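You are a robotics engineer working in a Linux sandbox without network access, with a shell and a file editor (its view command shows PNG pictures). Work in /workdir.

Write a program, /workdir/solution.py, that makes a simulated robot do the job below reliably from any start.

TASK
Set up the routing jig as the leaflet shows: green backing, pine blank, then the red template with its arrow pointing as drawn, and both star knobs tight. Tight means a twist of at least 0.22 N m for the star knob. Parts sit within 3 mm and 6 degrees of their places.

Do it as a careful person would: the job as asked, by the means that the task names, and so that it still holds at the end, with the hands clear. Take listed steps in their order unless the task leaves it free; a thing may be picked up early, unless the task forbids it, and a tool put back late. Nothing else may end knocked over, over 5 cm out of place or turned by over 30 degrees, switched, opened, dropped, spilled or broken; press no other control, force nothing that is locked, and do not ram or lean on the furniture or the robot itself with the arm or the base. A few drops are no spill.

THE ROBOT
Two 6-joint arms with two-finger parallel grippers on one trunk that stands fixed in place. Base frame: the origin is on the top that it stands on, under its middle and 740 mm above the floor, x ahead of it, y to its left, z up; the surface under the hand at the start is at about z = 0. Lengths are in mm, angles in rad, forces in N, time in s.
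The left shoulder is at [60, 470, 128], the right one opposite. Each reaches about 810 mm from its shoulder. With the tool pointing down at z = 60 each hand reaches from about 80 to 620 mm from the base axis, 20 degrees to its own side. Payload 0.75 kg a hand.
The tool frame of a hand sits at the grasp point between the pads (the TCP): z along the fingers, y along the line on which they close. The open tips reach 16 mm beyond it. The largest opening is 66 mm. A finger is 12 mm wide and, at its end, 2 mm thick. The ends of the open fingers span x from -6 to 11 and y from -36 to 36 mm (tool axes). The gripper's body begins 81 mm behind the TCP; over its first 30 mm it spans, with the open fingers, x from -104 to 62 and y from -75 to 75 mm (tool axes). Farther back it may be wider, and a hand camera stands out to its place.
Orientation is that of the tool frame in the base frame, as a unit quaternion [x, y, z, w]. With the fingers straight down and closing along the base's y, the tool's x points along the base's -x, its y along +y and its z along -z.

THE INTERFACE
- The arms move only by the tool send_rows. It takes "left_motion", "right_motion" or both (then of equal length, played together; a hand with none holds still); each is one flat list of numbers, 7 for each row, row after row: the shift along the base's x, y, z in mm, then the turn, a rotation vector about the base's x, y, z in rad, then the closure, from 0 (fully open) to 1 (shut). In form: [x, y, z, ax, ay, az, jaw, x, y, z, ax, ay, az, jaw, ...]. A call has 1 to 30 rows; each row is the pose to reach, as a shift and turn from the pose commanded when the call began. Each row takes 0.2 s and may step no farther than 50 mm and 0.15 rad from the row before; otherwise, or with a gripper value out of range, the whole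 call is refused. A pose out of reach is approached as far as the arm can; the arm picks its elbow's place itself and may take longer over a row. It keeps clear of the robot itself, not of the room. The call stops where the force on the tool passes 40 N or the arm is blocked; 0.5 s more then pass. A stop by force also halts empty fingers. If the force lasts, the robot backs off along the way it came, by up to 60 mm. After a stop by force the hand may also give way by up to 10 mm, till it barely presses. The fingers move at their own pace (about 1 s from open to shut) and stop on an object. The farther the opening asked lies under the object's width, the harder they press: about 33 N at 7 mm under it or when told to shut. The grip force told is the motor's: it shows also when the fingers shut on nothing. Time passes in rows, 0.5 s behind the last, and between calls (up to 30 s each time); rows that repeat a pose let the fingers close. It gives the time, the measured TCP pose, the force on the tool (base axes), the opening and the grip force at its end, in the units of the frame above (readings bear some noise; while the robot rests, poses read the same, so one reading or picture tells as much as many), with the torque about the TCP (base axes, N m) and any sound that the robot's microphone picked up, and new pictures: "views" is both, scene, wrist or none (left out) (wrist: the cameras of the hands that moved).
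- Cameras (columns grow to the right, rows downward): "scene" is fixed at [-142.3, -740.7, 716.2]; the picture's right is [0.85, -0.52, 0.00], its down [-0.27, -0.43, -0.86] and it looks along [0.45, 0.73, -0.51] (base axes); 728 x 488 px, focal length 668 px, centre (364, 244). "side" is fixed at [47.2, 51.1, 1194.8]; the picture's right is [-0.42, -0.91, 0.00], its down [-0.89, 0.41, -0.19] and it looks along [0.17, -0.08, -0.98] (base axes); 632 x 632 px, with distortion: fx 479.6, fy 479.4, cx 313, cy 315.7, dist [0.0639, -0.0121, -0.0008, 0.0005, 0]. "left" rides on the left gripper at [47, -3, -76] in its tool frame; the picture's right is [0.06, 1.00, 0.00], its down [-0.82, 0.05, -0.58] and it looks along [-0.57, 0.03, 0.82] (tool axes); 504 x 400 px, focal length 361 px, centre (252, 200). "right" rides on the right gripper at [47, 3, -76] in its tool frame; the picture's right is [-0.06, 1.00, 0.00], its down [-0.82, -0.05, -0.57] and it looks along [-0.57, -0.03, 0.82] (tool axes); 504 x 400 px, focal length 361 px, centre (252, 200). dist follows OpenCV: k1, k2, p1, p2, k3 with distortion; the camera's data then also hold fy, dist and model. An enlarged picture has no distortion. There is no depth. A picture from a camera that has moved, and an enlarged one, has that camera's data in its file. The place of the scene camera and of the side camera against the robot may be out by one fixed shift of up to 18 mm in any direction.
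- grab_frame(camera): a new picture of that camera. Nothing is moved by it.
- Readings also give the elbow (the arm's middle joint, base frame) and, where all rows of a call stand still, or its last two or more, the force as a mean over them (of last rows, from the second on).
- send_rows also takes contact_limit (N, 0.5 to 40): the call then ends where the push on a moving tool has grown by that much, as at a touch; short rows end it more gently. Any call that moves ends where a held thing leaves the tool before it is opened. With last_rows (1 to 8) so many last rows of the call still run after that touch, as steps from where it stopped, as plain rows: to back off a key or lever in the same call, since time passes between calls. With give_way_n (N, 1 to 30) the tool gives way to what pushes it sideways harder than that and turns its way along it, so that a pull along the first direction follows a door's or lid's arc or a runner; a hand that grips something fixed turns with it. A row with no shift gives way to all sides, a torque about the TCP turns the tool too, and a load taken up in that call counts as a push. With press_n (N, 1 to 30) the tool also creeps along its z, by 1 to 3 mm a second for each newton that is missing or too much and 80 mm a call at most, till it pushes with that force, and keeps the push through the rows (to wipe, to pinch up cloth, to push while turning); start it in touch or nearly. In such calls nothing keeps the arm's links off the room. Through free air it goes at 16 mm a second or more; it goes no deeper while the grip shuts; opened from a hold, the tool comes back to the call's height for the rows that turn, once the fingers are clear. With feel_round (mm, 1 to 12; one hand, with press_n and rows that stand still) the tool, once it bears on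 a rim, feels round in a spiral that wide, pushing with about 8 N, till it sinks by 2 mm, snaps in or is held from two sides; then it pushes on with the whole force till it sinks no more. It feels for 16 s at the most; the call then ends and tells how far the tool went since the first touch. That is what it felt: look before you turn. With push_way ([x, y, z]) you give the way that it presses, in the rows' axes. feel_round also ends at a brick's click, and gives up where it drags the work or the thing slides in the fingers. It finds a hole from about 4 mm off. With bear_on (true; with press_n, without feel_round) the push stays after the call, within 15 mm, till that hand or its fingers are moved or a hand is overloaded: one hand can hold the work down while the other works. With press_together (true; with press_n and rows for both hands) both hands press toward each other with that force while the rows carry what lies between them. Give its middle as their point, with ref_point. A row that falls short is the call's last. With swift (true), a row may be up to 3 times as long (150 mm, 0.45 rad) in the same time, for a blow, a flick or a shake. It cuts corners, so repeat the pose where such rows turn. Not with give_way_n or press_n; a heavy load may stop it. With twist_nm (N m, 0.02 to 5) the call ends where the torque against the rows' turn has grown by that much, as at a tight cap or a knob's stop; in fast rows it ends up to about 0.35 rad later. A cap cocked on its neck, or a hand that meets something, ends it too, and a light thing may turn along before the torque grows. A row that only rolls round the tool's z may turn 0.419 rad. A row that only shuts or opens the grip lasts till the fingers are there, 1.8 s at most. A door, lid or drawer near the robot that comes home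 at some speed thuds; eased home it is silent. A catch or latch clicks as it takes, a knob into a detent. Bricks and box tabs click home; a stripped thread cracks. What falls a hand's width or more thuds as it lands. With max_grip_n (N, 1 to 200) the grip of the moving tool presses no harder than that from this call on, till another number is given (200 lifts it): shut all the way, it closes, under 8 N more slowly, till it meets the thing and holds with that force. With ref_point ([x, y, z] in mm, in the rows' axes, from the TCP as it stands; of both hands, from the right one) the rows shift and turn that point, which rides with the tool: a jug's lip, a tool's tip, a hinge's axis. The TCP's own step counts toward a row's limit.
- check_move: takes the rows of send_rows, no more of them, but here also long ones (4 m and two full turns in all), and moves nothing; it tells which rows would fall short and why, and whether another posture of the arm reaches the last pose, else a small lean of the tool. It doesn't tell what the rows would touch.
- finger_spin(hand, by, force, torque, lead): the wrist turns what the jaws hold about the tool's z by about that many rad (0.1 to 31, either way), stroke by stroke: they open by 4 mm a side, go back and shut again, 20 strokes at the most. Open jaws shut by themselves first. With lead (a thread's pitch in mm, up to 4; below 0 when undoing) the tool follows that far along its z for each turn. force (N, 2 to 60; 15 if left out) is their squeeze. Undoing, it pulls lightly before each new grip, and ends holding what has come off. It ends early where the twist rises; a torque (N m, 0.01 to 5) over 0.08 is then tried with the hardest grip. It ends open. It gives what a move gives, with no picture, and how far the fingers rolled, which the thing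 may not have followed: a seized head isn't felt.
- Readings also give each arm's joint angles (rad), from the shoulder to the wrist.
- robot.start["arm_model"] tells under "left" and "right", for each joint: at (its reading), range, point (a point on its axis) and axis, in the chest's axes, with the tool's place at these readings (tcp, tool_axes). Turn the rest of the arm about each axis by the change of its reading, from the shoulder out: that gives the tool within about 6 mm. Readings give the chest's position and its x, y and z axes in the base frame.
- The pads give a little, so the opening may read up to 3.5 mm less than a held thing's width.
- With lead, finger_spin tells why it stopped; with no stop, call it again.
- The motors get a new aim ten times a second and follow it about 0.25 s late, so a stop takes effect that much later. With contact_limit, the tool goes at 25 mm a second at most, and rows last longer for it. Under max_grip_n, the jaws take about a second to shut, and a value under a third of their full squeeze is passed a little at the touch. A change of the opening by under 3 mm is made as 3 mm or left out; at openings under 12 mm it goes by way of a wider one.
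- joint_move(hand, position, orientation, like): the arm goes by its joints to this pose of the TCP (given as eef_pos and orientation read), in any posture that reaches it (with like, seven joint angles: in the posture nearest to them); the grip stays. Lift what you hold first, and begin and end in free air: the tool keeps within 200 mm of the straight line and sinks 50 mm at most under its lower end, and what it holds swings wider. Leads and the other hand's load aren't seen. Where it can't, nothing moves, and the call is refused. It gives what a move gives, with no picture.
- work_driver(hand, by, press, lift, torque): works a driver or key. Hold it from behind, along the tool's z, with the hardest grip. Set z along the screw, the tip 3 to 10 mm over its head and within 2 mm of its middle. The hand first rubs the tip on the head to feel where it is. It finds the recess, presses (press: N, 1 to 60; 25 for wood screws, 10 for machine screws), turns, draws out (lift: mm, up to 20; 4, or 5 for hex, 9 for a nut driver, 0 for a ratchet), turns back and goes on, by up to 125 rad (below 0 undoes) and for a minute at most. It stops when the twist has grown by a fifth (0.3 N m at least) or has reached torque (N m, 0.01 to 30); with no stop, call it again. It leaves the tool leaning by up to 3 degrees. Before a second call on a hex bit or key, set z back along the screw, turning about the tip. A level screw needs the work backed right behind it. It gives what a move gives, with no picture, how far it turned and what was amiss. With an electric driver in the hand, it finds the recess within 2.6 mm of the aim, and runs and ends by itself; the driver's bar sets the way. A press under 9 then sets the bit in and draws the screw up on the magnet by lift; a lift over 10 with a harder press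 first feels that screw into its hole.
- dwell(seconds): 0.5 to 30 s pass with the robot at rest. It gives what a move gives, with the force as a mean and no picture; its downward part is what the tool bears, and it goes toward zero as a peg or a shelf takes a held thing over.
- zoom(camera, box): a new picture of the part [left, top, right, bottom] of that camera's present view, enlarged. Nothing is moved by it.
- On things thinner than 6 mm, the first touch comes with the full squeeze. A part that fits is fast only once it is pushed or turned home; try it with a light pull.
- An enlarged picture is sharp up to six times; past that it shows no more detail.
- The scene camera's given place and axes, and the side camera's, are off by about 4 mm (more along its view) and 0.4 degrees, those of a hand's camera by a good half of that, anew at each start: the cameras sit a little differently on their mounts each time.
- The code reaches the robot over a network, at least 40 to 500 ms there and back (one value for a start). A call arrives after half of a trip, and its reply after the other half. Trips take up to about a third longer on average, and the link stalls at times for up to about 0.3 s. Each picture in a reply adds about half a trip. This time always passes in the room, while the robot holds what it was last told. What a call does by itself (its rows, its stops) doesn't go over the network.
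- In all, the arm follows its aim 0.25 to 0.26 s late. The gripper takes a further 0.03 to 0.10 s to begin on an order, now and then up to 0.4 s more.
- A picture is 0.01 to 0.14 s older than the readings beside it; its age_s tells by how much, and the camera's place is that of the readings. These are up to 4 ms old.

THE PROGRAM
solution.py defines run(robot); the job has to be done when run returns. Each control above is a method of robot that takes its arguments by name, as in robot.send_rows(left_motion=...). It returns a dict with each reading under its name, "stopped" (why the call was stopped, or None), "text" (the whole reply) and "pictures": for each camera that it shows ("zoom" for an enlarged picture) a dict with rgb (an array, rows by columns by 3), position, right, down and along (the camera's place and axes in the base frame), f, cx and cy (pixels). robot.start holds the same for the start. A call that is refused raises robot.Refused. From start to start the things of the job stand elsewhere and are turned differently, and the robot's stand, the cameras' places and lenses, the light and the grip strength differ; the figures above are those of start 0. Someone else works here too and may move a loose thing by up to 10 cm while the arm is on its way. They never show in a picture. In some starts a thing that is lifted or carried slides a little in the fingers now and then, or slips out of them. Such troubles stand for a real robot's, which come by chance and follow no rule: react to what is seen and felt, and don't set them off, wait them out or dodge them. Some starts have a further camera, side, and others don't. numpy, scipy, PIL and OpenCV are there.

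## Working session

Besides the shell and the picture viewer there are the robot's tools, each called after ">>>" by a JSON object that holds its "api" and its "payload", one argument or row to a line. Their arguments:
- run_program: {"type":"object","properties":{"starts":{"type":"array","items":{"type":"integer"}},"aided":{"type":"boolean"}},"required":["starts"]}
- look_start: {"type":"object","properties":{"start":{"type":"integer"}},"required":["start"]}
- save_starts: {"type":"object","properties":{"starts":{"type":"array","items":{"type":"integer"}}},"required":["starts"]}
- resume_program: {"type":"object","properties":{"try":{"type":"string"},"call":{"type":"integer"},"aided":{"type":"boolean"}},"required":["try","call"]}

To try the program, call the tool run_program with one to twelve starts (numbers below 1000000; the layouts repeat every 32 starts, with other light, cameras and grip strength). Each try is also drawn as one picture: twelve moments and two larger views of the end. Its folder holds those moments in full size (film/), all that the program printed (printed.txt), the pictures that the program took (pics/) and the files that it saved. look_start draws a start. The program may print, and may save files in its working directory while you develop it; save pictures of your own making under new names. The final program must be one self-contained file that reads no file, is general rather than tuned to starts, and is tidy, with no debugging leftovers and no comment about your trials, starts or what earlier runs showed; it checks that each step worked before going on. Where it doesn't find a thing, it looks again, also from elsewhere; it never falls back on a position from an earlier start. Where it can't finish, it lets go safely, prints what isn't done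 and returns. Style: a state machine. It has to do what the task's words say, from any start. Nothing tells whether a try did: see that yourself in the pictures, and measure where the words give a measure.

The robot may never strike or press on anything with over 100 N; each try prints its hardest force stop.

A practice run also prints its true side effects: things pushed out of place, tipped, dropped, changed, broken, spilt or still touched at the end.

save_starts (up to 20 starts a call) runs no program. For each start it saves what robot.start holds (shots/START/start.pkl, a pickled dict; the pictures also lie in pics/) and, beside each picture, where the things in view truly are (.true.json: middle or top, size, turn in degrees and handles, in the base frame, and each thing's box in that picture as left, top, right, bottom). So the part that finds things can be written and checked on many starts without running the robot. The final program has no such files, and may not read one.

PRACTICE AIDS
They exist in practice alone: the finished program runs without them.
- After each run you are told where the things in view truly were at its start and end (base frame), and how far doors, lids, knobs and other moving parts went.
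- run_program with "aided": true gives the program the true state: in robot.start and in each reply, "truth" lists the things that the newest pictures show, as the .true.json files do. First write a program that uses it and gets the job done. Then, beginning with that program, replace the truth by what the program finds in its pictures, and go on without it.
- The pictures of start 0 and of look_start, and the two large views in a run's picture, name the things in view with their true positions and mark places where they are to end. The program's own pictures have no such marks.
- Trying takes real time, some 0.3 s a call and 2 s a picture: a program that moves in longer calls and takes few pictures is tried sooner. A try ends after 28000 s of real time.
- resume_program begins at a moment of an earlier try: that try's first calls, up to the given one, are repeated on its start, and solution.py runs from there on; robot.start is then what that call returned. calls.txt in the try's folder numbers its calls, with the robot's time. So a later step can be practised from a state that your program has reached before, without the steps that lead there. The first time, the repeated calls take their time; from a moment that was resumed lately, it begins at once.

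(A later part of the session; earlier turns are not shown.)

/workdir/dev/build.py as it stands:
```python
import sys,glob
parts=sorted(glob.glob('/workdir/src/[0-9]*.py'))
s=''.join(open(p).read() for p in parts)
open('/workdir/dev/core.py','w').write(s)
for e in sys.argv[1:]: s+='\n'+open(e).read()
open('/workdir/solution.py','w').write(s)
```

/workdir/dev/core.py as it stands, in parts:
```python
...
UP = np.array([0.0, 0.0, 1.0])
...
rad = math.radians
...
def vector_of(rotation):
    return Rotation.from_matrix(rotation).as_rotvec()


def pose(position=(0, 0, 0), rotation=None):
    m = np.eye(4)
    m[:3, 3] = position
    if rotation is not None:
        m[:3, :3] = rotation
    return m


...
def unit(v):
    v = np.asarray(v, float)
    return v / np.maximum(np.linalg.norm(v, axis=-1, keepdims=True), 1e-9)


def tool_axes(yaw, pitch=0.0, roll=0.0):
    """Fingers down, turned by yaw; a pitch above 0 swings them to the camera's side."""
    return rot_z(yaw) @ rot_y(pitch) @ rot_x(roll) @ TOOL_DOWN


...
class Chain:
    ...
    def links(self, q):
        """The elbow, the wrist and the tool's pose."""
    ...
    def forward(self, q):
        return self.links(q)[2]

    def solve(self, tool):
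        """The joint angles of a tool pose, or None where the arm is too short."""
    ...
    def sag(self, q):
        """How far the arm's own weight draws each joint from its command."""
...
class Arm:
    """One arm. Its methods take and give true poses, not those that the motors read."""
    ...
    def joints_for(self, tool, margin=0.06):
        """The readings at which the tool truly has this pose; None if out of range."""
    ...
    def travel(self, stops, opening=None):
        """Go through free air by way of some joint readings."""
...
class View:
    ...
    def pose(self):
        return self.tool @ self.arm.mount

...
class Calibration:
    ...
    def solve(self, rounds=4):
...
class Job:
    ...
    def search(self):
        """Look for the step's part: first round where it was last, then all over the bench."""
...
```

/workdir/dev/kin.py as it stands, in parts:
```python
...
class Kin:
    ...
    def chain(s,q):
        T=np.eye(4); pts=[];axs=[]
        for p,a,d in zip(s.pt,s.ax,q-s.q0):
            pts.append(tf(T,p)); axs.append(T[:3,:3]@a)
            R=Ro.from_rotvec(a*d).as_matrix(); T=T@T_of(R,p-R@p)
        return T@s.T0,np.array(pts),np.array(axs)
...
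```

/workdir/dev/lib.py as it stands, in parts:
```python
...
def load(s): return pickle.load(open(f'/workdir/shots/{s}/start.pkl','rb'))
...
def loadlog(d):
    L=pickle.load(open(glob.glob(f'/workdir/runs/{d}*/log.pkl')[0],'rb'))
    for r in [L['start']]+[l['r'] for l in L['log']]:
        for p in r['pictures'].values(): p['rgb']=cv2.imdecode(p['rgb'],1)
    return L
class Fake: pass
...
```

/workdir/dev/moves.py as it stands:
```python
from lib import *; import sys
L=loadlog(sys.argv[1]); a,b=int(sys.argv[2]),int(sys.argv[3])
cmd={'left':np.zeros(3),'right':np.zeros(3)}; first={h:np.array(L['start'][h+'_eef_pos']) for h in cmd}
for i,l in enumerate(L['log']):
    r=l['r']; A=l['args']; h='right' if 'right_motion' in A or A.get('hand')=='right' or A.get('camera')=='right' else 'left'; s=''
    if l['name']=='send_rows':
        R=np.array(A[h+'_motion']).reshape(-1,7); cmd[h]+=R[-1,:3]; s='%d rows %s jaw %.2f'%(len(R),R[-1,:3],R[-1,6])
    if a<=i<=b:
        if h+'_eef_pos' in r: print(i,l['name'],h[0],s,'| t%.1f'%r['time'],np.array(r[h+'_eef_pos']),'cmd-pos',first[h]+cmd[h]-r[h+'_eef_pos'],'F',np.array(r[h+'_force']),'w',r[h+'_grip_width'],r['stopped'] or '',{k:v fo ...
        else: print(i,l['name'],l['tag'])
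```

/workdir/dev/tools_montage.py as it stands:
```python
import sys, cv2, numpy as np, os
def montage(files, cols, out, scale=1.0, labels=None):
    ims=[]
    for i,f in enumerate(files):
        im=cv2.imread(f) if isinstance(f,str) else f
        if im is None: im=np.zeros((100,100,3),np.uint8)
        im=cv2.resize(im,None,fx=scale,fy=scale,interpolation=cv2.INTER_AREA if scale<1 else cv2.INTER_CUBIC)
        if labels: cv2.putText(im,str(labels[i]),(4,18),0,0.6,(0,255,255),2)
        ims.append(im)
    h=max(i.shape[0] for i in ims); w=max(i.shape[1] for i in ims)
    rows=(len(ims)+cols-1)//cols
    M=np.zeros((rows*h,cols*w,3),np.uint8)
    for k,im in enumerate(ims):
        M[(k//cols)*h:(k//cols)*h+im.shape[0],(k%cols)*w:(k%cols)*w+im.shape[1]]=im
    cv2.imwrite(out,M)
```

```bash
cd /workdir/dev; python3 moves.py 012_start22 78 88; python3 -c "
from lib import *
L=loadlog('012_start22')
for i in (79,81,83): print(L['log'][i]['r']['text']); print()
print({k:v for k,v in L['log'][83]['r'].items() if k not in('text','pictures')})
"
```

```text
78 grab_frame low
79 send_rows l 14 rows [-132.4  -221.43  -81.39] jaw 0.00 | t133.7 [194.6 -44.8  94.9] cmd-pos [-26.4  -29.07  -8.03] F [-1.1  6.1 -1.1] w 66.1  
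80 grab_frame near
81 send_rows l 7 rows [-21.85 -27.53 -39.62] jaw 0.50 | t135.1 [195.1 -46.5  94.2] cmd-pos [-48.75 -54.9  -46.96] F [-1.4  6.4 -0.7] w 32.9  
82 send_rows l 6 rows [-21.83 -25.84 -40.97] jaw 0.50 | t135.8 [195.1 -46.7  94.2] cmd-pos [-70.58 -80.53 -87.92] F [-1.5  4.8 -0.9] w 32.9  
83 send_rows l 11 rows [-21.93 -26.5  -62.01] jaw 0.50 | t136.6 [195.  -46.8  94.3] cmd-pos [ -92.41 -106.93 -150.04] F [-1.1  6.  -1.9] w 32.9  
84 send_rows l 7 rows [-21.83 -26.42 -62.11] jaw 0.50 | t137.3 [195.  -46.9  94.3] cmd-pos [-114.24 -133.25 -212.14] F [-0.4  4.8 -0.8] w 32.9  
85 send_rows l 3 rows [0. 0. 0.] jaw 1.00 | t138.9 [194.8 -48.3  94.1] cmd-pos [-114.04 -131.85 -211.94] F [0.9 0.3 0.2] w 0.0  
86 send_rows l 3 rows [0. 0. 0.] jaw 0.50 | t140.4 [194.3 -47.5  94.2] cmd-pos [-113.54 -132.65 -212.04] F [-0.9  3.6 -1. ] w 32.9  
87 send_rows l 5 rows [-21.78 -23.38 -12.17] jaw 0.50 | t141.2 [194.3 -47.6  94.2] cmd-pos [-135.33 -155.93 -224.21] F [-0.7  3.7 -0.3] w 32.9  
88 send_rows l 4 rows [-20.93 -23.37 -12.01] jaw 0.00 | t142.0 [194.6 -48.   94.2] cmd-pos [-156.56 -178.9  -236.23] F [ 0.5  1.5 -0.1] w 66.1  
time: 133.7
left_eef_pos: [194.6, -44.8, 94.9]
left_orientation: [0.813, 0.581, 0.025, 0.013]
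left_force: [-1.1, 6.1, -1.1]
left_wrist_torque: [0.02, 0.03, -0.04]
left_grip_width: 66.1
left_grip_force: 0.0
left_joint angles: [1.337, 0.67, 0.0, 1.007, -0.058, 1.461, -0.559]
left_elbow: [114.0, 243.1, 326.0]
left hand out of reach, approached as far as the arm can: row 11 (row 11: the arm would meet the robot's body; short by 10.0 mm and 0.052 rad)
right_eef_pos: [288.2, -369.4, 309.9]
right_orientation: [0.0, 1.0, 0.011, -0.006]
right_force: [0.1, -0.4, -0.2]
right_wrist_torque: [-0.03, 0.0, 0.06]
right_grip_width: 66.1
right_grip_force: 0.0
right_joint angles: [0.394, -0.326, 0.0, 1.634, 0.026, 1.838, 0.401]
right_elbow: [22.9, -485.0, 431.1]
left joints allow a turn about the tool's z of: [2.443, -3.491]
chest position: [-0.0, -0.0, 128.0]
chest axes: [[1.0, 0.0, 0.0], [0.0, 1.0, 0.0], [0.0, 0.0, 1.0]]

time: 135.1
left_eef_pos: [195.1, -46.5, 94.2]
left_orientation: [0.81, 0.586, 0.025, 0.013]
left_force: [-1.4, 6.4, -0.7]
left_wrist_torque: [-0.01, -0.01, -0.01]
left_grip_width: 32.9
left_grip_force: 0.1
left_joint angles: [1.337, 0.679, 0.0, 0.995, -0.059, 1.466, -0.548]
left_elbow: [114.0, 241.9, 324.0]
left hand out of reach, approached as far as the arm can: row 1 (row 1: the arm would meet the robot's body; short by 13.0 mm and 0.035 rad)
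right_eef_pos: [288.2, -369.4, 309.9]
right_orientation: [0.0, 1.0, 0.011, -0.006]
right_force: [-0.1, 0.1, -0.4]
right_wrist_torque: [0.04, -0.01, 0.03]
right_grip_width: 66.1
right_grip_force: 0.0
right_joint angles: [0.394, -0.326, 0.0, 1.634, 0.026, 1.838, 0.401]
right_elbow: [22.9, -485.0, 431.1]
left joints allow a turn about the tool's z of: [2.443, -3.491]
chest position: [-0.0, -0.0, 128.0]
chest axes: [[1.0, 0.0, 0.0], [0.0, 1.0, 0.0], [0.0, 0.0, 1.0]]

time: 136.6
left_eef_pos: [195.0, -46.8, 94.3]
left_orientation: [0.81, 0.586, 0.026, 0.014]
left_force: [-1.1, 6.0, -1.9]
left_wrist_torque: [-0.04, -0.01, -0.02]
left_grip_width: 32.9
left_grip_force: 0.0
left_joint angles: [1.337, 0.679, 0.0, 0.993, -0.059, 1.466, -0.548]
left_elbow: [114.0, 241.9, 324.0]
left hand out of reach, approached as far as the arm can: row 1 (row 1: the arm would meet the robot's body; short by 18.0 mm and 0.017 rad)
right_eef_pos: [288.2, -369.4, 309.9]
right_orientation: [0.0, 1.0, 0.011, -0.006]
right_force: [-0.2, -0.1, -0.3]
right_wrist_torque: [0.01, 0.01, 0.03]
right_grip_width: 66.1
right_grip_force: 0.0
right_joint angles: [0.396, -0.326, 0.0, 1.634, 0.026, 1.838, 0.401]
right_elbow: [22.9, -485.0, 431.1]
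left joints allow a turn about the tool's z of: [2.443, -3.491]
chest position: [-0.0, -0.0, 128.0]
chest axes: [[1.0, 0.0, 0.0], [0.0, 1.0, 0.0], [0.0, 0.0, 1.0]]

{'stopped': None, 'time': 136.6, 'left_eef_pos': [195.0, -46.8, 94.3], 'left_orientation': [0.81, 0.586, 0.026, 0.014], 'left_force': [-1.1, 6.0, -1.9], 'left_wrist_torque': [-0.04, -0.01, -0.02], 'left_grip_width': 32.9, 'left_grip_force': 0.0, 'left_joint angles': [1.337, 0.679, 0.0, 0.993, -0.059, 1.466, -0.548], 'left_elbow': [114.0, 241.9, 324.0], 'left hand out of reach, approached as far as the arm can': "row 1 (row 1: the arm would meet the robot's body; short by 18.0 mm and 0.017 rad)", 'right_eef_pos': [288.2, -369.4, 309.9], 'right_orientation': [0.0, 1.0, 0.011, -0.006], 'right_force': [-0.2, -0.1, -0.3], 'right_wrist_torque': [0.01, 0.01, 0.03], 'right_grip_width': 66.1, 'right_grip_force': 0.0, 'right_joint angles': [0.396, -0.326, 0.0, 1.634, 0.026, 1.838, 0.401], 'right_elbow': [22.9, -485.0, 431.1], "left joints allow a turn about the tool's z of": [2.443, -3.491], 'chest position': [-0.0, -0.0, 128.0], 'chest axes': [[1.0, 0.0, 0.0], [0.0, 1.0, 0.0], [0.0, 0.0, 1.0]]}
```

View /workdir/runs/012_start22/film.png

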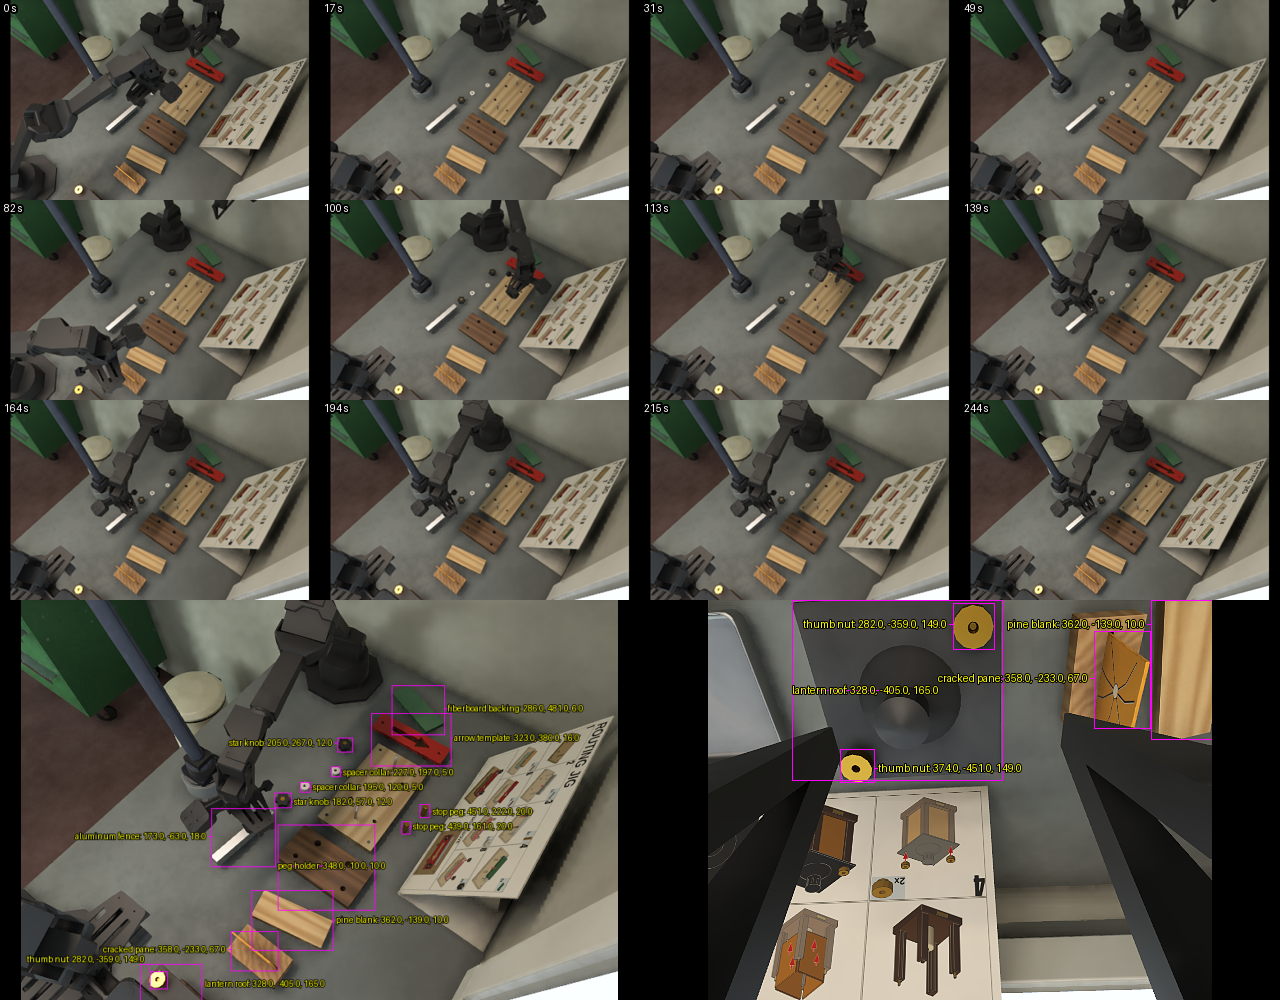

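```bash
cd /workdir/dev; cat > exp7.py <<'EOF'
def run(robot):
    import pickle
    rng=np.random.default_rng(1); out=[]
    arms={s:Arm(robot,s) for s in('left','right')}
    for s,a in arms.items():
        g=1 if s=='left' else -1
        a.travel([a.joints_for(pose([300,g*450,290],tool_axes(0)))])
    for n in range(420):
        s='left' if n<340 else 'right'; g=1 if s=='left' else -1; a=arms[s]
        first=a.chain.forward(a.q+a.wind-a.chain.sag(a.q))
        z=rng.choice([10,40,90,160,280]); 
        if n%4==0:
            ang=rng.uniform(-1.3,0.3)*g; d=np.array([np.cos(ang),np.sin(ang),0]); p0=a.chain.shoulder*[1,1,0]+d*360+UP*z; p1=p0-d*280
        else:
            y=g*rng.uniform(-130,300); p0=np.array([330,y,z]); p1=p0+[-280,0,0]
            if y*g<0: p0[1]=g*20
        R=tool_axes(rng.uniform(-3.1,3.1),rng.choice([0,0,0,rad(30),rad(-30),rad(15),rad(50),rad(-50)]))
        if a.joints_for(pose(p0,R)) is None or abs(a.joints_for(pose(p0,R))[5])>2.4: continue
        P=[pose(p0+(p1-p0)*t,R) for t in np.linspace(0,1,29)]
        rows=[]
        for T in P: rows+=[*(T[:3,3]-first[:3,3]),*vector_of(T[:3,:3]@first[:3,:3].T),0.]
        try: r=robot.check_move(**{s+'_motion':[float(v) for v in rows]}); out.append((s,P,{k:v for k,v in r.items() if k!='pictures'}))
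        except robot.Refused as e: out.append((s,P,dict(text='REFUSED '+str(e))))
    pickle.dump(out,open('probe.pkl','wb'))
EOF
cd ..; python3 dev/build.py dev/exp7.py
```

```text
(no output)
```

>>> {"api": "run_program", "payload": {
  "starts": [22]
}}

```text
start 22: the program ran to its end; ended at 21 s after 281 calls; force stops 0; side effects: none; picture: runs/013_start22/film.png
truly, at the start (base frame, mm): aluminum fence middle [173.0, -63.0, 18.0], turned 82.0 degrees; fiberboard backing middle [286.0, 481.0, 6.0], turned -24.0 degrees; pine blank middle [362.0, -139.0, 10.0], turned 12.0 degrees; arrow template middle [323.0, 380.0, 16.0], turned 0.0 degrees; stop peg middle [451.0, 222.0, 20.0], turned 78.0 degrees; spacer collar middle [195.0, 120.0, 5.0], turned 61.0 degrees; stop peg middle [439.0, 161.0, 20.0], turned -28.0 degrees; spacer collar middle [227.0, 197.0, 5.0], turned -47.0 degrees; star knob middle [205.0, 267.0, 12.0], turned -74.0 degrees; star knob middle [182.0, 57.0, 12.0], turned -83.0 degrees; peg holder middle [348.0, -10.0, 10.0], turned -90.0 degrees; template rest middle [323.0, 380.0, 6.0], turned 0.0 degrees; cracked pane middle [358.0, -233.0, 67.0], turned 0.0 degrees; pane stand middle [358.0, -230.0, 15.0], turned 0.0 degrees; routing jig leaflet middle [598.0, 240.0, 133.0], turned -90.0 degrees; thumb nut middle [282.0, -359.0, 149.0], turned -90.0 degrees
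truly, at the end (base frame, mm): aluminum fence middle [173.0, -63.0, 18.0], turned 82.0 degrees; fiberboard backing middle [286.0, 481.0, 6.0], turned -24.0 degrees; pine blank middle [362.0, -139.0, 10.0], turned 12.0 degrees; arrow template middle [323.0, 380.0, 16.0], turned 0.0 degrees; stop peg middle [451.0, 222.0, 20.0], turned 78.0 degrees; spacer collar middle [195.0, 120.0, 5.0], turned 61.0 degrees; stop peg middle [439.0, 161.0, 20.0], turned -28.0 degrees; spacer collar middle [227.0, 197.0, 5.0], turned -47.0 degrees; star knob middle [205.0, 267.0, 12.0], turned -74.0 degrees; star knob middle [182.0, 57.0, 12.0], turned -83.0 degrees; lantern roof middle [328.0, -405.0, 165.0], turned -90.0 degrees; thumb nut middle [374.0, -451.0, 149.0], turned -90.0 degrees; thumb nut middle [282.0, -359.0, 149.0], turned -90.0 degrees; amber pane middle [328.0, -359.0, 78.0], turned -180.0 degrees; lantern frame middle [328.0, -405.0, 76.0], turned -90.0 degrees; template rest middle [323.0, 380.0, 6.0], turned 0.0 degrees
```

```bash
cd /workdir/dev; python3 -c "
import pickle,glob
O=pickle.load(open(glob.glob('../runs/013*/probe.pkl')[0],'rb')); print(len(O))
for s,P,r in O[:6]: print(P[0][:3,3],P[-1][:3,3],r['text'][:700]); print()
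print(O[0][2].keys())
"
```

```text
279
[330.           4.08752436 280.        ] [ 50.           4.08752436 280.        ] left hand would fall short: row 6, 7, 8, 9, 10, 11, 12, 13, 14, 15, 16, 17, 18, 19, 20, 21, 22, 23, 24, 25, 26, 27, 28, 29 (row 6: the arm would meet the robot's body; short by 8.0 mm and 0.0 rad; no clear posture reaches the last pose from here)

[330.          45.95562864  40.        ] [50.         45.95562864 40.        ] left hand would fall short: row 29 (row 29: the arm would meet the robot's body; short by 11.0 mm and 0.0 rad; no clear posture reaches the last pose from here; it does with the tool turned by [-0.314, -0.105, 0.401] rad about the base axes)

[330.         194.01063673  10.        ] [ 50.         194.01063673  10.        ] left hand would fall short: row 22, 23, 24, 25, 26, 27, 28, 29 (row 22: the arm would meet the robot's body; short by 5.0 mm and 0.0 rad; no clear posture reaches the last pose from here; it does with the tool turned by [-0.122, 0.506, 0.0] rad about the base axes)

[419.73303289 456.13836067 280.        ] [139.94067398 466.91963571 280.        ] every row is in reach

[330.          78.63211901  10.        ] [50.         78.63211901 10.        ] left hand would fall short: row 1, 2, 3, 4, 5, 6, 7, 8, 9, 10, 11, 12, 13, 14, 15, 16, 17, 18, 19, 20, 21, 22, 23, 24, 25, 26, 27, 28, 29 (row 1: joint 6 at its end (1 is at the shoulder); short by 118.0 mm and 0.75 rad; no clear posture reaches the last pose from here)

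[416.46085461 419.64467126 160.        ] [139.21352325 458.80992695 160.        ] left hand would fall short: row 21, 22, 23, 24, 25, 26, 27, 28, 29 (row 21: the arm would meet the robot's body; short by 4.0 mm and 0.0 rad; no clear posture reaches the last pose from here)

dict_keys(['stopped', 'text', 'left hand would fall short'])
```

```bash
cd /workdir/dev; cat > an21.py <<'EOF'
from lib import *; from core import *; import re
O=pickle.load(open(glob.glob('../runs/013*/probe.pkl')[0],'rb'))
r=Fake(); r.start=load(22); arms={s:Arm(r,s) for s in('left','right')}
B=[];OK=[]
from collections import Counter; why=Counter()
for s,P,r in O:
    t=r['text']; a=arms[s]; g=np.array([1,1 if s=='left' else -1,1])
    m=re.search(r'\(row (\d+): ([^;]*); short by ([\d.]+) mm',t)
    n=int(m.group(1))-1 if m else 29
    if m: why[m.group(2)]+=1
    def f(T):
        q=a.chain.solve(T)
        if q is None: return None
        e,w,T=a.chain.links(q); return dict(s=s,q=q,e=e*g,w=w*g,p=T[:3,3]*g,T=T)
    for T in P[:n]:
        x=f(T)
        if x: OK.append(x)
    if m and 'body' in m.group(2) and n>0:
        T=P[n].copy(); T[:3,3]+=unit(P[0][:3,3]-P[-1][:3,3])*min(10,float(m.group(3))); x=f(T)
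        if x: x['short']=m.group(3); B.append(x)
print(why,len(B),len(OK))
pickle.dump((B,OK),open('guard.pkl','wb'))
def seg(a,b):
    P=np.linspace(a,b,41); d=np.hypot(P[:,0],P[:,1]); i=d.argmin(); return d[i],P[i]
for x in sorted(B,key=lambda x:x['p'][1]):
    d,P=seg(x['e'],x['w'])
    print(x['s'][0],np.round(x['p']),'w',np.round(x['w']),'e',np.round(x['e']),'fore %.0f'%d,np.round(P),'q',x['q'],x['short'])
EOF
python3 an21.py | cut -c1-170 | awk 'NR==1||NR%2==0'
```

```text
Counter({"the arm would meet the robot's body": 223, 'joint 6 at its end (1 is at the shoulder)': 18}) 220 5256
r [135. -65.  10.] w [187. -67. 203.] e [121. 214. 285.] fore 167 [162.  39. 234.] q [1.34 0.84 1.01 0.26 1.37 1.25] 6.0
l [179. -49.  10.] w [179. -49. 210.] e [116. 228. 307.] fore 164 [160.  34. 239.] q [ 1.35  0.75  1.15 -0.    1.24  2.1 ] 13.0
l [179. -45.  10.] w [179. -45. 210.] e [115. 231. 310.] fore 164 [160.  38. 240.] q [ 1.34  0.74  1.17 -0.    1.23 -1.26] 13.0
l [179. -44.  40.] w [179. -44. 240.] e [114. 237. 319.] fore 165 [160.  40. 264.] q [ 1.34  0.7   1.14 -0.    1.3  -1.3 ] 13.0
l [149. -41.  10.] w [187. -77. 203.] e [121. 207. 273.] fore 165 [160.  37. 231.] q [1.34 0.88 0.92 0.14 1.56 0.56] 12.0
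l [178. -34. 160.] w [178. -34. 360.] e [110. 257. 342.] fore 165 [161.  39. 355.] q [ 1.34  0.6   0.91 -0.    1.63  1.49] 8.0
l [144. -29.  10.] w [185. -60. 203.] e [119. 219. 293.] fore 167 [162.  38. 234.] q [1.34 0.81 1.07 0.17 1.47 0.66] 4.0
r [130. -26.  40.] w [178. -45. 233.] e [114. 236. 317.] fore 163 [159.  39. 258.] q [1.35 0.71 1.15 0.22 1.44 0.93] 14.0
l [177. -23.  40.] w [177. -23. 240.] e [111. 253. 337.] fore 167 [162.  39. 262.] q [ 1.34  0.62  1.28 -0.    1.24  0.17] 7.0
l [175. -20.  90.] w [175. -20. 290.] e [108. 266. 351.] fore 166 [161.  37. 302.] q [ 1.34  0.56  1.22 -0.    1.37  0.02] 5.0
l [176. -14.  10.] w [176. -14. 210.] e [112. 251. 335.] fore 168 [163.  39. 235.] q [ 1.34  0.63  1.37 -0.    1.14 -0.  ] 6.0
l [269. -11.  40.] w [184. -63. 213.] e [118. 219. 293.] fore 165 [161.  36. 241.] q [ 1.34  0.81  1.03 -0.5   1.49 -1.16] 12.0
r [176.  -8.  90.] w [176.  -8. 290.] e [107. 275. 359.] fore 169 [164.  41. 302.] q [ 1.33  0.52  1.29  0.    1.34 -0.19] 6.0
l [170.  -6.  90.] w [170.  -6. 290.] e [104. 278. 362.] fore 164 [160.  37. 301.] q [ 1.34  0.5   1.31 -0.    1.33  1.31] 13.0
l [170.  -4.  10.] w [170.  -4. 210.] e [109. 258. 343.] fore 165 [161.  35. 230.] q [ 1.34  0.6   1.44 -0.    1.11 -1.07] 13.0
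l [170.  -1.  90.] w [170.  -1. 290.] e [104. 282. 365.] fore 165 [162.  34. 299.] q [ 1.34  0.49  1.34 -0.    1.32  0.85] 11.0
l [146.   0. 280.] w [159.  50. 473.] e [ 92. 333. 400.] fore 167 [159.  50. 473.] q [1.34 0.28 1.04 0.12 1.59 2.67] 6.0
l [170.   2. 160.] w [170.   2. 360.] e [101. 294. 375.] fore 166 [161.  39. 362.] q [ 1.34  0.44  1.18 -0.    1.52  0.85] 11.0
l [288.   4. 280.] w [152.  74. 408.] e [ 84. 366. 415.] fore 169 [152.  74. 408.] q [ 1.34  0.16  1.43 -0.75  1.04  1.09] 8.0
l [170.   5.  10.] w [170.   5. 210.] e [109. 264. 348.] fore 167 [162.  37. 227.] q [ 1.34  0.57  1.48 -0.    1.09  1.81] 10.0
l [210.   7. 160.] w [177. -33. 353.] e [109. 259. 344.] fore 165 [160.  40. 351.] q [ 1.34  0.59  0.95 -0.21  1.76 -0.95] 13.0
r [270.   9. 160.] w [147. 100. 288.] e [ 85. 365. 414.] fore 178 [147. 100. 288.] q [ 1.34  0.16  1.84 -0.97  0.64  1.36] 12.0
l [168.  12.  10.] w [168.  12. 210.] e [108. 268. 353.] fore 166 [162.  37. 224.] q [ 1.34  0.55  1.52 -0.    1.07 -0.98] 8.0
l [ 74.  15. 280.] w [133. 156. 408.] e [ 65. 447. 433.] fore 205 [133. 156. 408.] q [ 1.34 -0.12  1.77  0.65  0.83  2.23] 4.0
l [216.  24. 160.] w [173.  -4. 353.] e [103. 287. 370.] fore 167 [162.  40. 355.] q [ 1.34  0.46  1.16 -0.25  1.61 -1.22] 6.0
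l [68. 30. 10.] w [167.  16. 183.] e [109. 261. 346.] fore 166 [161.  40. 199.] q [1.34 0.58 1.56 0.51 1.25 0.97] 8.0
l [160.  32. 160.] w [160.  32. 360.] e [ 94. 322. 394.] fore 163 [158.  39. 361.] q [ 1.35  0.32  1.36 -0.    1.46  1.08] 14.0
l [160.  36.  90.] w [160.  36. 290.] e [ 96. 312. 388.] fore 164 [160.  36. 290.] q [ 1.34  0.36  1.54 -0.    1.24  1.72] 12.0
l [160.  39.  10.] w [160.  39. 210.] e [103. 287. 369.] fore 165 [160.  39. 210.] q [ 1.34  0.47  1.67 -0.    1.01 -0.91] 12.0
l [60. 46. 40.] w [206.  92. 168.] e [126. 298. 372.] fore 226 [206.  92. 168.] q [1.2  0.45 1.87 0.99 1.16 0.93] 11.0
l [308.  50.  90.] w [178. -30. 218.] e [113. 243. 326.] fore 166 [162.  38. 245.] q [ 1.34  0.67  1.26 -0.81  1.57 -1.09] 8.0
l [158.  53.  90.] w [158.  53. 290.] e [ 94. 326. 396.] fore 167 [158.  53. 290.] q [ 1.34  0.31  1.62 -0.    1.21  2.7 ] 8.0
l [ 58.  61. 160.] w [149. 103. 333.] e [ 81. 382. 420.] fore 181 [149. 103. 333.] q [ 1.33  0.11  1.76  0.55  1.22 -1.56] 8.0
l [157.  63.  90.] w [157.  63. 290.] e [ 92. 334. 400.] fore 169 [157.  63. 290.] q [ 1.34  0.28  1.67 -0.    1.19  0.52] 7.0
l [155.  70.  10.] w [155.  70. 210.] e [ 99. 308. 384.] fore 170 [155.  70. 210.] q [ 1.34  0.38  1.81 -0.    0.95 -1.19] 5.0
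l [255.  76.  40.] w [158.  51. 213.] e [101. 296. 376.] fore 166 [158.  51. 213.] q [ 1.34  0.43  1.72 -0.6   1.09  1.9 ] 5.0
r [257.  78. 160.] w [160.  52. 333.] e [ 92. 336. 401.] fore 169 [160.  52. 333.] q [ 1.33  0.27  1.53 -0.53  1.38 -1.43] 7.0
l [104.  84.  90.] w [129. 180. 263.] e [ 71. 423. 430.] fore 221 [129. 180. 263.] q [ 1.34 -0.04  2.2   0.46  0.55 -0.82] 4.0
l [200.  85. 280.] w [155.  59. 473.] e [ 89. 344. 405.] fore 166 [155.  59. 473.] q [ 1.34  0.24  1.1  -0.26  1.87 -1.35] 13.0
l [150.  89. 280.] w [150.  89. 480.] e [ 82. 375. 418.] fore 175 [150.  89. 480.] q [ 1.34  0.13  1.24 -0.    1.78 -0.87] 10.0
r [150.  94.  90.] w [150.  94. 290.] e [ 86. 360. 412.] fore 177 [150.  94. 290.] q [ 1.34  0.18  1.81  0.    1.15 -0.45] 12.0
r [245. 103. 160.] w [157.  55. 333.] e [ 91. 339. 403.] fore 167 [157.  55. 333.] q [ 1.34  0.26  1.55 -0.5   1.5   1.92] 5.0
l [147. 104.  40.] w [147. 104. 240.] e [ 89. 347. 406.] fore 180 [147. 104. 240.] q [ 1.34  0.23  1.93 -0.    0.98 -0.55] 7.0
r [208. 117.  40.] w [129. 178. 213.] e [ 80. 387. 422.] fore 220 [129. 178. 213.] q [ 1.34  0.09  2.26 -0.73  0.49  1.28] 8.0
l [ 95. 118.  40.] w [161.  43. 213.] e [103. 290. 372.] fore 167 [161.  43. 213.] q [1.34 0.45 1.68 0.24 1.49 0.41] 5.0
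l [140. 128.  10.] w [140. 128. 210.] e [ 89. 348. 407.] fore 190 [140. 128. 210.] q [ 1.34  0.23  2.06 -0.    0.85  1.53] 10.0
l [220. 129.  90.] w [155.  53. 263.] e [ 95. 318. 391.] fore 164 [155.  53. 263.] q [ 1.35  0.34  1.67 -0.41  1.47  2.33] 12.0
r [299. 131.  40.] w [149. 103. 168.] e [100. 306. 383.] fore 181 [149. 103. 168.] q [ 1.33  0.39  1.98 -1.07  1.06 -0.92] 9.0
l [190. 135. 160.] w [140. 123. 353.] e [ 75. 406. 427.] fore 186 [140. 123. 353.] q [ 1.34  0.02  1.8  -0.27  1.33 -1.49] 12.0
r [135. 144. 280.] w [135. 144. 480.] e [ 69. 433. 432.] fore 198 [135. 144. 480.] q [ 1.34 -0.07  1.48  0.    1.73  2.45] 5.0
r [ 74. 145.  90.] w [118. 234. 263.] e [ 59. 474. 434.] fore 262 [118. 234. 263.] q [ 1.33 -0.21  2.39  0.58  0.63 -1.11] 4.0
l [137. 146. 280.] w [137. 146. 480.] e [ 69. 434. 432.] fore 200 [137. 146. 480.] q [ 1.34 -0.07  1.48 -0.    1.73  0.6 ] 7.0
l [ 94. 151.  10.] w [141. 130. 203.] e [ 90. 345. 406.] fore 192 [141. 130. 203.] q [1.34 0.24 2.07 0.24 1.01 0.76] 4.0
l [156. 157. 160.] w [102. 300. 288.] e [ 37. 563. 419.] fore 317 [102. 300. 288.] q [ 1.33 -0.51  2.53 -0.36  0.27  0.43] 6.0
r [180. 160.  10.] w [156.  63. 183.] e [102. 290. 372.] fore 168 [156.  63. 183.] q [ 1.34  0.45  1.8  -0.24  1.37 -0.37] 13.0
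r [134. 163.  90.] w [134. 163. 290.] e [ 72. 421. 430.] fore 211 [134. 163. 290.] q [ 1.33 -0.03  2.09  0.    1.09 -1.29] 4.0
r [167. 165. 280.] w [147. 118. 473.] e [ 76. 405. 427.] fore 188 [147. 118. 473.] q [ 1.33  0.02  1.39 -0.17  1.93 -0.68] 7.0
l [ 78. 168.  10.] w [129. 175. 203.] e [ 82. 378. 419.] fore 218 [129. 175. 203.] q [1.34 0.12 2.26 0.36 0.83 1.22] 8.0
l [129. 179. 280.] w [129. 179. 480.] e [ 60. 468. 434.] fore 221 [129. 179. 480.] q [ 1.34 -0.19  1.61 -0.    1.72 -1.54] 9.0
l [130. 180. 280.] w [130. 180. 480.] e [ 60. 468. 434.] fore 222 [130. 180. 480.] q [ 1.33 -0.19  1.61 -0.    1.72  0.68] 10.0
l [125. 194.  10.] w [125. 194. 210.] e [ 77. 398. 425.] fore 231 [125. 194. 210.] q [ 1.34  0.05  2.32 -0.    0.77  1.58] 5.0
l [125. 200.  40.] w [125. 200. 240.] e [ 71. 426. 430.] fore 236 [125. 200. 240.] q [ 1.33 -0.05  2.31 -0.    0.88 -0.45] 5.0
l [120. 202. 160.] w [120. 202. 360.] e [ 57. 486. 434.] fore 235 [120. 202. 360.] q [ 1.35 -0.25  2.07 -0.    1.32  2.62] 13.0
r [ 85. 214.  10.] w [142. 131. 183.] e [ 93. 333. 400.] fore 193 [142. 131. 183.] q [1.33 0.28 2.09 0.19 1.26 0.26] 5.0
l [120. 216. 280.] w [ 84. 365. 408.] e [ 18. 655. 368.] fore 374 [ 84. 365. 408.] q [ 1.35 -0.86  2.3  -0.02  0.83  0.02] 12.0
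l [150. 217.  40.] w [143. 117. 213.] e [ 90. 342. 404.] fore 185 [143. 117. 213.] q [ 1.34  0.25  2.02 -0.15  1.38 -0.24] 12.0
r [129. 227.  40.] w [143. 128. 213.] e [ 89. 349. 408.] fore 192 [143. 128. 213.] q [ 1.33  0.22  2.06 -0.05  1.39 -0.07] 9.0
l [119. 229.  40.] w [130. 179. 233.] e [ 76. 402. 426.] fore 221 [130. 179. 233.] q [ 1.33  0.03  2.24 -0.01  1.13 -0.02] 9.0
l [155. 236.  10.] w [126. 194. 203.] e [ 79. 392. 423.] fore 231 [126. 194. 203.] q [ 1.34  0.07  2.33 -0.24  0.94 -0.67] 5.0
l [137. 240. 160.] w [ 82. 382. 288.] e [ 11. 666. 358.] fore 391 [ 82. 382. 288.] q [ 1.33 -0.92  2.72 -0.21  0.48  0.26] 7.0
l [115. 242.  90.] w [115. 242. 290.] e [ 53. 498. 433.] fore 267 [115. 242. 290.] q [ 1.33 -0.29  2.36 -0.    1.07  0.11] 5.0
l [ 60. 244.  10.] w [ 90. 339. 183.] e [ 53. 502. 432.] fore 351 [ 90. 339. 183.] q [ 1.34 -0.3   2.85  1.11  0.29 -1.57] 12.0
l [119. 245.  10.] w [127. 194. 203.] e [ 79. 392. 423.] fore 232 [127. 194. 203.] q [ 1.33  0.07  2.33 -0.03  1.01 -0.07] 9.0
l [110. 261. 160.] w [110. 261. 360.] e [ 42. 546. 424.] fore 283 [110. 261. 360.] q [ 1.34 -0.45  2.24 -0.    1.36  2.92] 10.0
l [110. 264.  40.] w [110. 264. 240.] e [ 56. 486. 433.] fore 286 [110. 264. 240.] q [ 1.33 -0.25  2.52 -0.    0.87 -0.79] 10.0
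l [147. 267.  40.] w [227. 398. 168.] e [ 95. 455. 432.] fore 455 [181. 418. 260.] q [ 0.41 -0.07  2.71  1.08  1.03  0.59] 7.0
l [160. 268.  10.] w [111. 252. 203.] e [ 67. 440. 432.] fore 275 [111. 252. 203.] q [ 1.34 -0.1   2.54 -0.38  0.76 -1.19] 12.0
l [ 76. 270. 280.] w [ 85. 370. 453.] e [ 16. 650. 371.] fore 379 [ 85. 370. 453.] q [ 1.33 -0.85  2.14  0.16  1.35 -0.32] 6.0
l [ 86. 277.  90.] w [117. 236. 283.] e [ 56. 488. 433.] fore 263 [117. 236. 283.] q [ 1.33 -0.26  2.35  0.1   1.29  0.36] 6.0
l [106. 279.  40.] w [106. 279. 240.] e [ 52. 503. 432.] fore 298 [106. 279. 240.] q [ 1.33 -0.31  2.57 -0.    0.87 -0.48] 6.0
l [105. 280. 280.] w [105. 280. 480.] e [ 37. 566. 418.] fore 299 [105. 280. 480.] q [ 1.34 -0.52  1.89 -0.    1.78  2.31] 5.0
l [104. 284.  90.] w [104. 284. 290.] e [ 42. 545. 424.] fore 302 [104. 284. 290.] q [ 1.34 -0.45  2.49 -0.    1.11  1.59] 4.0
l [ 95. 285. 280.] w [ 92. 336. 473.] e [ 25. 618. 394.] fore 349 [ 92. 336. 473.] q [ 1.34 -0.72  2.02  0.05  1.58  2.97] 5.0
l [100. 288.  10.] w [124. 191. 183.] e [ 82. 373. 417.] fore 227 [124. 191. 183.] q [1.35 0.13 2.33 0.01 1.2  0.01] 13.0
l [ 85. 300.  40.] w [127. 330. 233.] e [ 27. 539. 424.] fore 354 [127. 330. 233.] q [ 1.12 -0.45  2.71  0.34  0.86  1.53] 5.0
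l [231. 318.  40.] w [227. 471. 168.] e [ 86. 470. 433.] fore 478 [ 86. 470. 433.] q [-0.   -0.11  2.76  1.21  0.96  0.61] 9.0
r [224. 331.  10.] w [222. 431. 183.] e [ 62. 469. 434.] fore 471 [110. 458. 359.] q [ 0.24 -0.19  2.75  0.92  0.65 -2.08] 5.0
l [124. 336.  90.] w [124. 336. 290.] e [  5. 586. 405.] fore 358 [124. 336. 290.] q [ 1.13 -0.63  2.6  -0.    1.17  1.24] 8.0
l [239. 342.  40.] w [109. 261. 168.] e [ 74. 409. 427.] fore 283 [109. 261. 168.] q [ 1.34  0.01  2.6  -0.93  1.13  2.58] 10.0
l [157. 348.  90.] w [ 76. 406. 263.] e [  5. 689. 335.] fore 413 [ 76. 406. 263.] q [ 1.33 -1.03  2.84 -0.41  0.95  0.88] 6.0
l [175. 352.  40.] w [175. 352. 240.] e [ 11. 521. 426.] fore 393 [175. 352. 240.] q [ 0.8  -0.43  2.67 -0.    0.9  -0.72] 5.0
r [128. 354.  40.] w [128. 354. 240.] e [  4. 566. 413.] fore 377 [128. 354. 240.] q [ 1.04 -0.57  2.75  0.    0.95 -0.18] 4.0
r [209. 369.  40.] w [209. 369. 240.] e [ 17. 499. 429.] fore 424 [209. 369. 240.] q [ 0.59 -0.37  2.62  0.    0.89  1.09] 12.0
l [190. 382.  90.] w [178. 332. 283.] e [  5. 534. 422.] fore 377 [178. 332. 283.] q [ 0.86 -0.47  2.53 -0.22  1.25 -0.85] 7.0
l [220. 387.  40.] w [220. 387. 240.] e [ 13. 494. 429.] fore 444 [204. 395. 254.] q [ 0.48 -0.37  2.62 -0.    0.89  1.88] 10.0
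l [183. 394.  10.] w [208. 243. 138.] e [132. 360. 404.] fore 320 [208. 243. 138.] q [ 0.99  0.25  2.41 -0.32  1.32 -0.19] 4.0
l [163. 400.  40.] w [208. 374. 233.] e [ 18. 497. 430.] fore 428 [208. 374. 233.] q [ 0.57 -0.36  2.65  0.02  1.12  0.05] 5.0
l [170. 405.  90.] w [170. 405. 290.] e [-72. 549. 392.] fore 439 [170. 405. 290.] q [ 0.54 -0.72  2.64 -0.    1.22 -0.17] 8.0
l [225. 410.  40.] w [225. 410. 240.] e [  5. 490. 428.] fore 462 [159. 434. 296.] q [ 0.35 -0.39  2.64 -0.    0.89  2.33] 5.0
l [171. 416.  90.] w [171. 416. 290.] e [-83. 540. 389.] fore 450 [171. 416. 290.] q [ 0.45 -0.74  2.65 -0.    1.23  0.2 ] 4.0
l [263. 428.  10.] w [210. 344. 183.] e [ 82. 451. 433.] fore 402 [210. 344. 183.] q [ 0.7  -0.1   2.65 -0.74  0.82 -0.85] 7.0
l [212. 439.  40.] w [261. 352. 213.] e [ 85. 456. 433.] fore 436 [221. 375. 262.] q [ 0.53 -0.1   2.49 -0.27  1.22 -0.37] 5.0
r [164. 443. 280.] w [ 79. 390. 453.] e [ 14. 667. 357.] fore 398 [ 79. 390. 453.] q [ 1.34 -0.92  2.17 -0.55  2.01  1.68] 7.0
l [217. 450. 280.] w [ 88. 533. 408.] e [-31. 266. 338.] fore 268 [-31. 266. 338.] q [-1.15 -1.01  2.34  0.9   1.84 -1.48] 8.0
l [209. 451.  90.] w [209. 451. 290.] e [-65. 486. 407.] fore 474 [ 58. 470. 354.] q [ 0.12 -0.62  2.59 -0.    1.17 -0.86] 10.0
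l [217. 467.  10.] w [280. 544. 183.] e [116. 489. 428.] fore 503 [116. 489. 428.] q [-0.33 -0.    2.53  0.3   1.09  0.35] 7.0
l [209. 472.  90.] w [209. 472. 290.] e [-68. 468. 406.] fore 469 [ -5. 469. 380.] q [-0.02 -0.63  2.6  -0.    1.17 -1.25] 9.0
l [169. 486. 160.] w [133. 337. 288.] e [  1. 578. 408.] fore 362 [133. 337. 288.] q [ 1.07 -0.61  2.59 -0.56  1.84  2.45] 12.0
l [233. 492. 280.] w [ 82. 519. 408.] e [-36. 256. 324.] fore 259 [-36. 256. 324.] q [-1.15 -1.07  2.36  0.84  1.57  1.94] 4.0
l [242. 506. 280.] w [ 96. 549. 408.] e [-26. 280. 352.] fore 282 [-26. 280. 352.] q [-1.15 -0.94  2.33  0.86  1.59  1.8 ] 6.0
```

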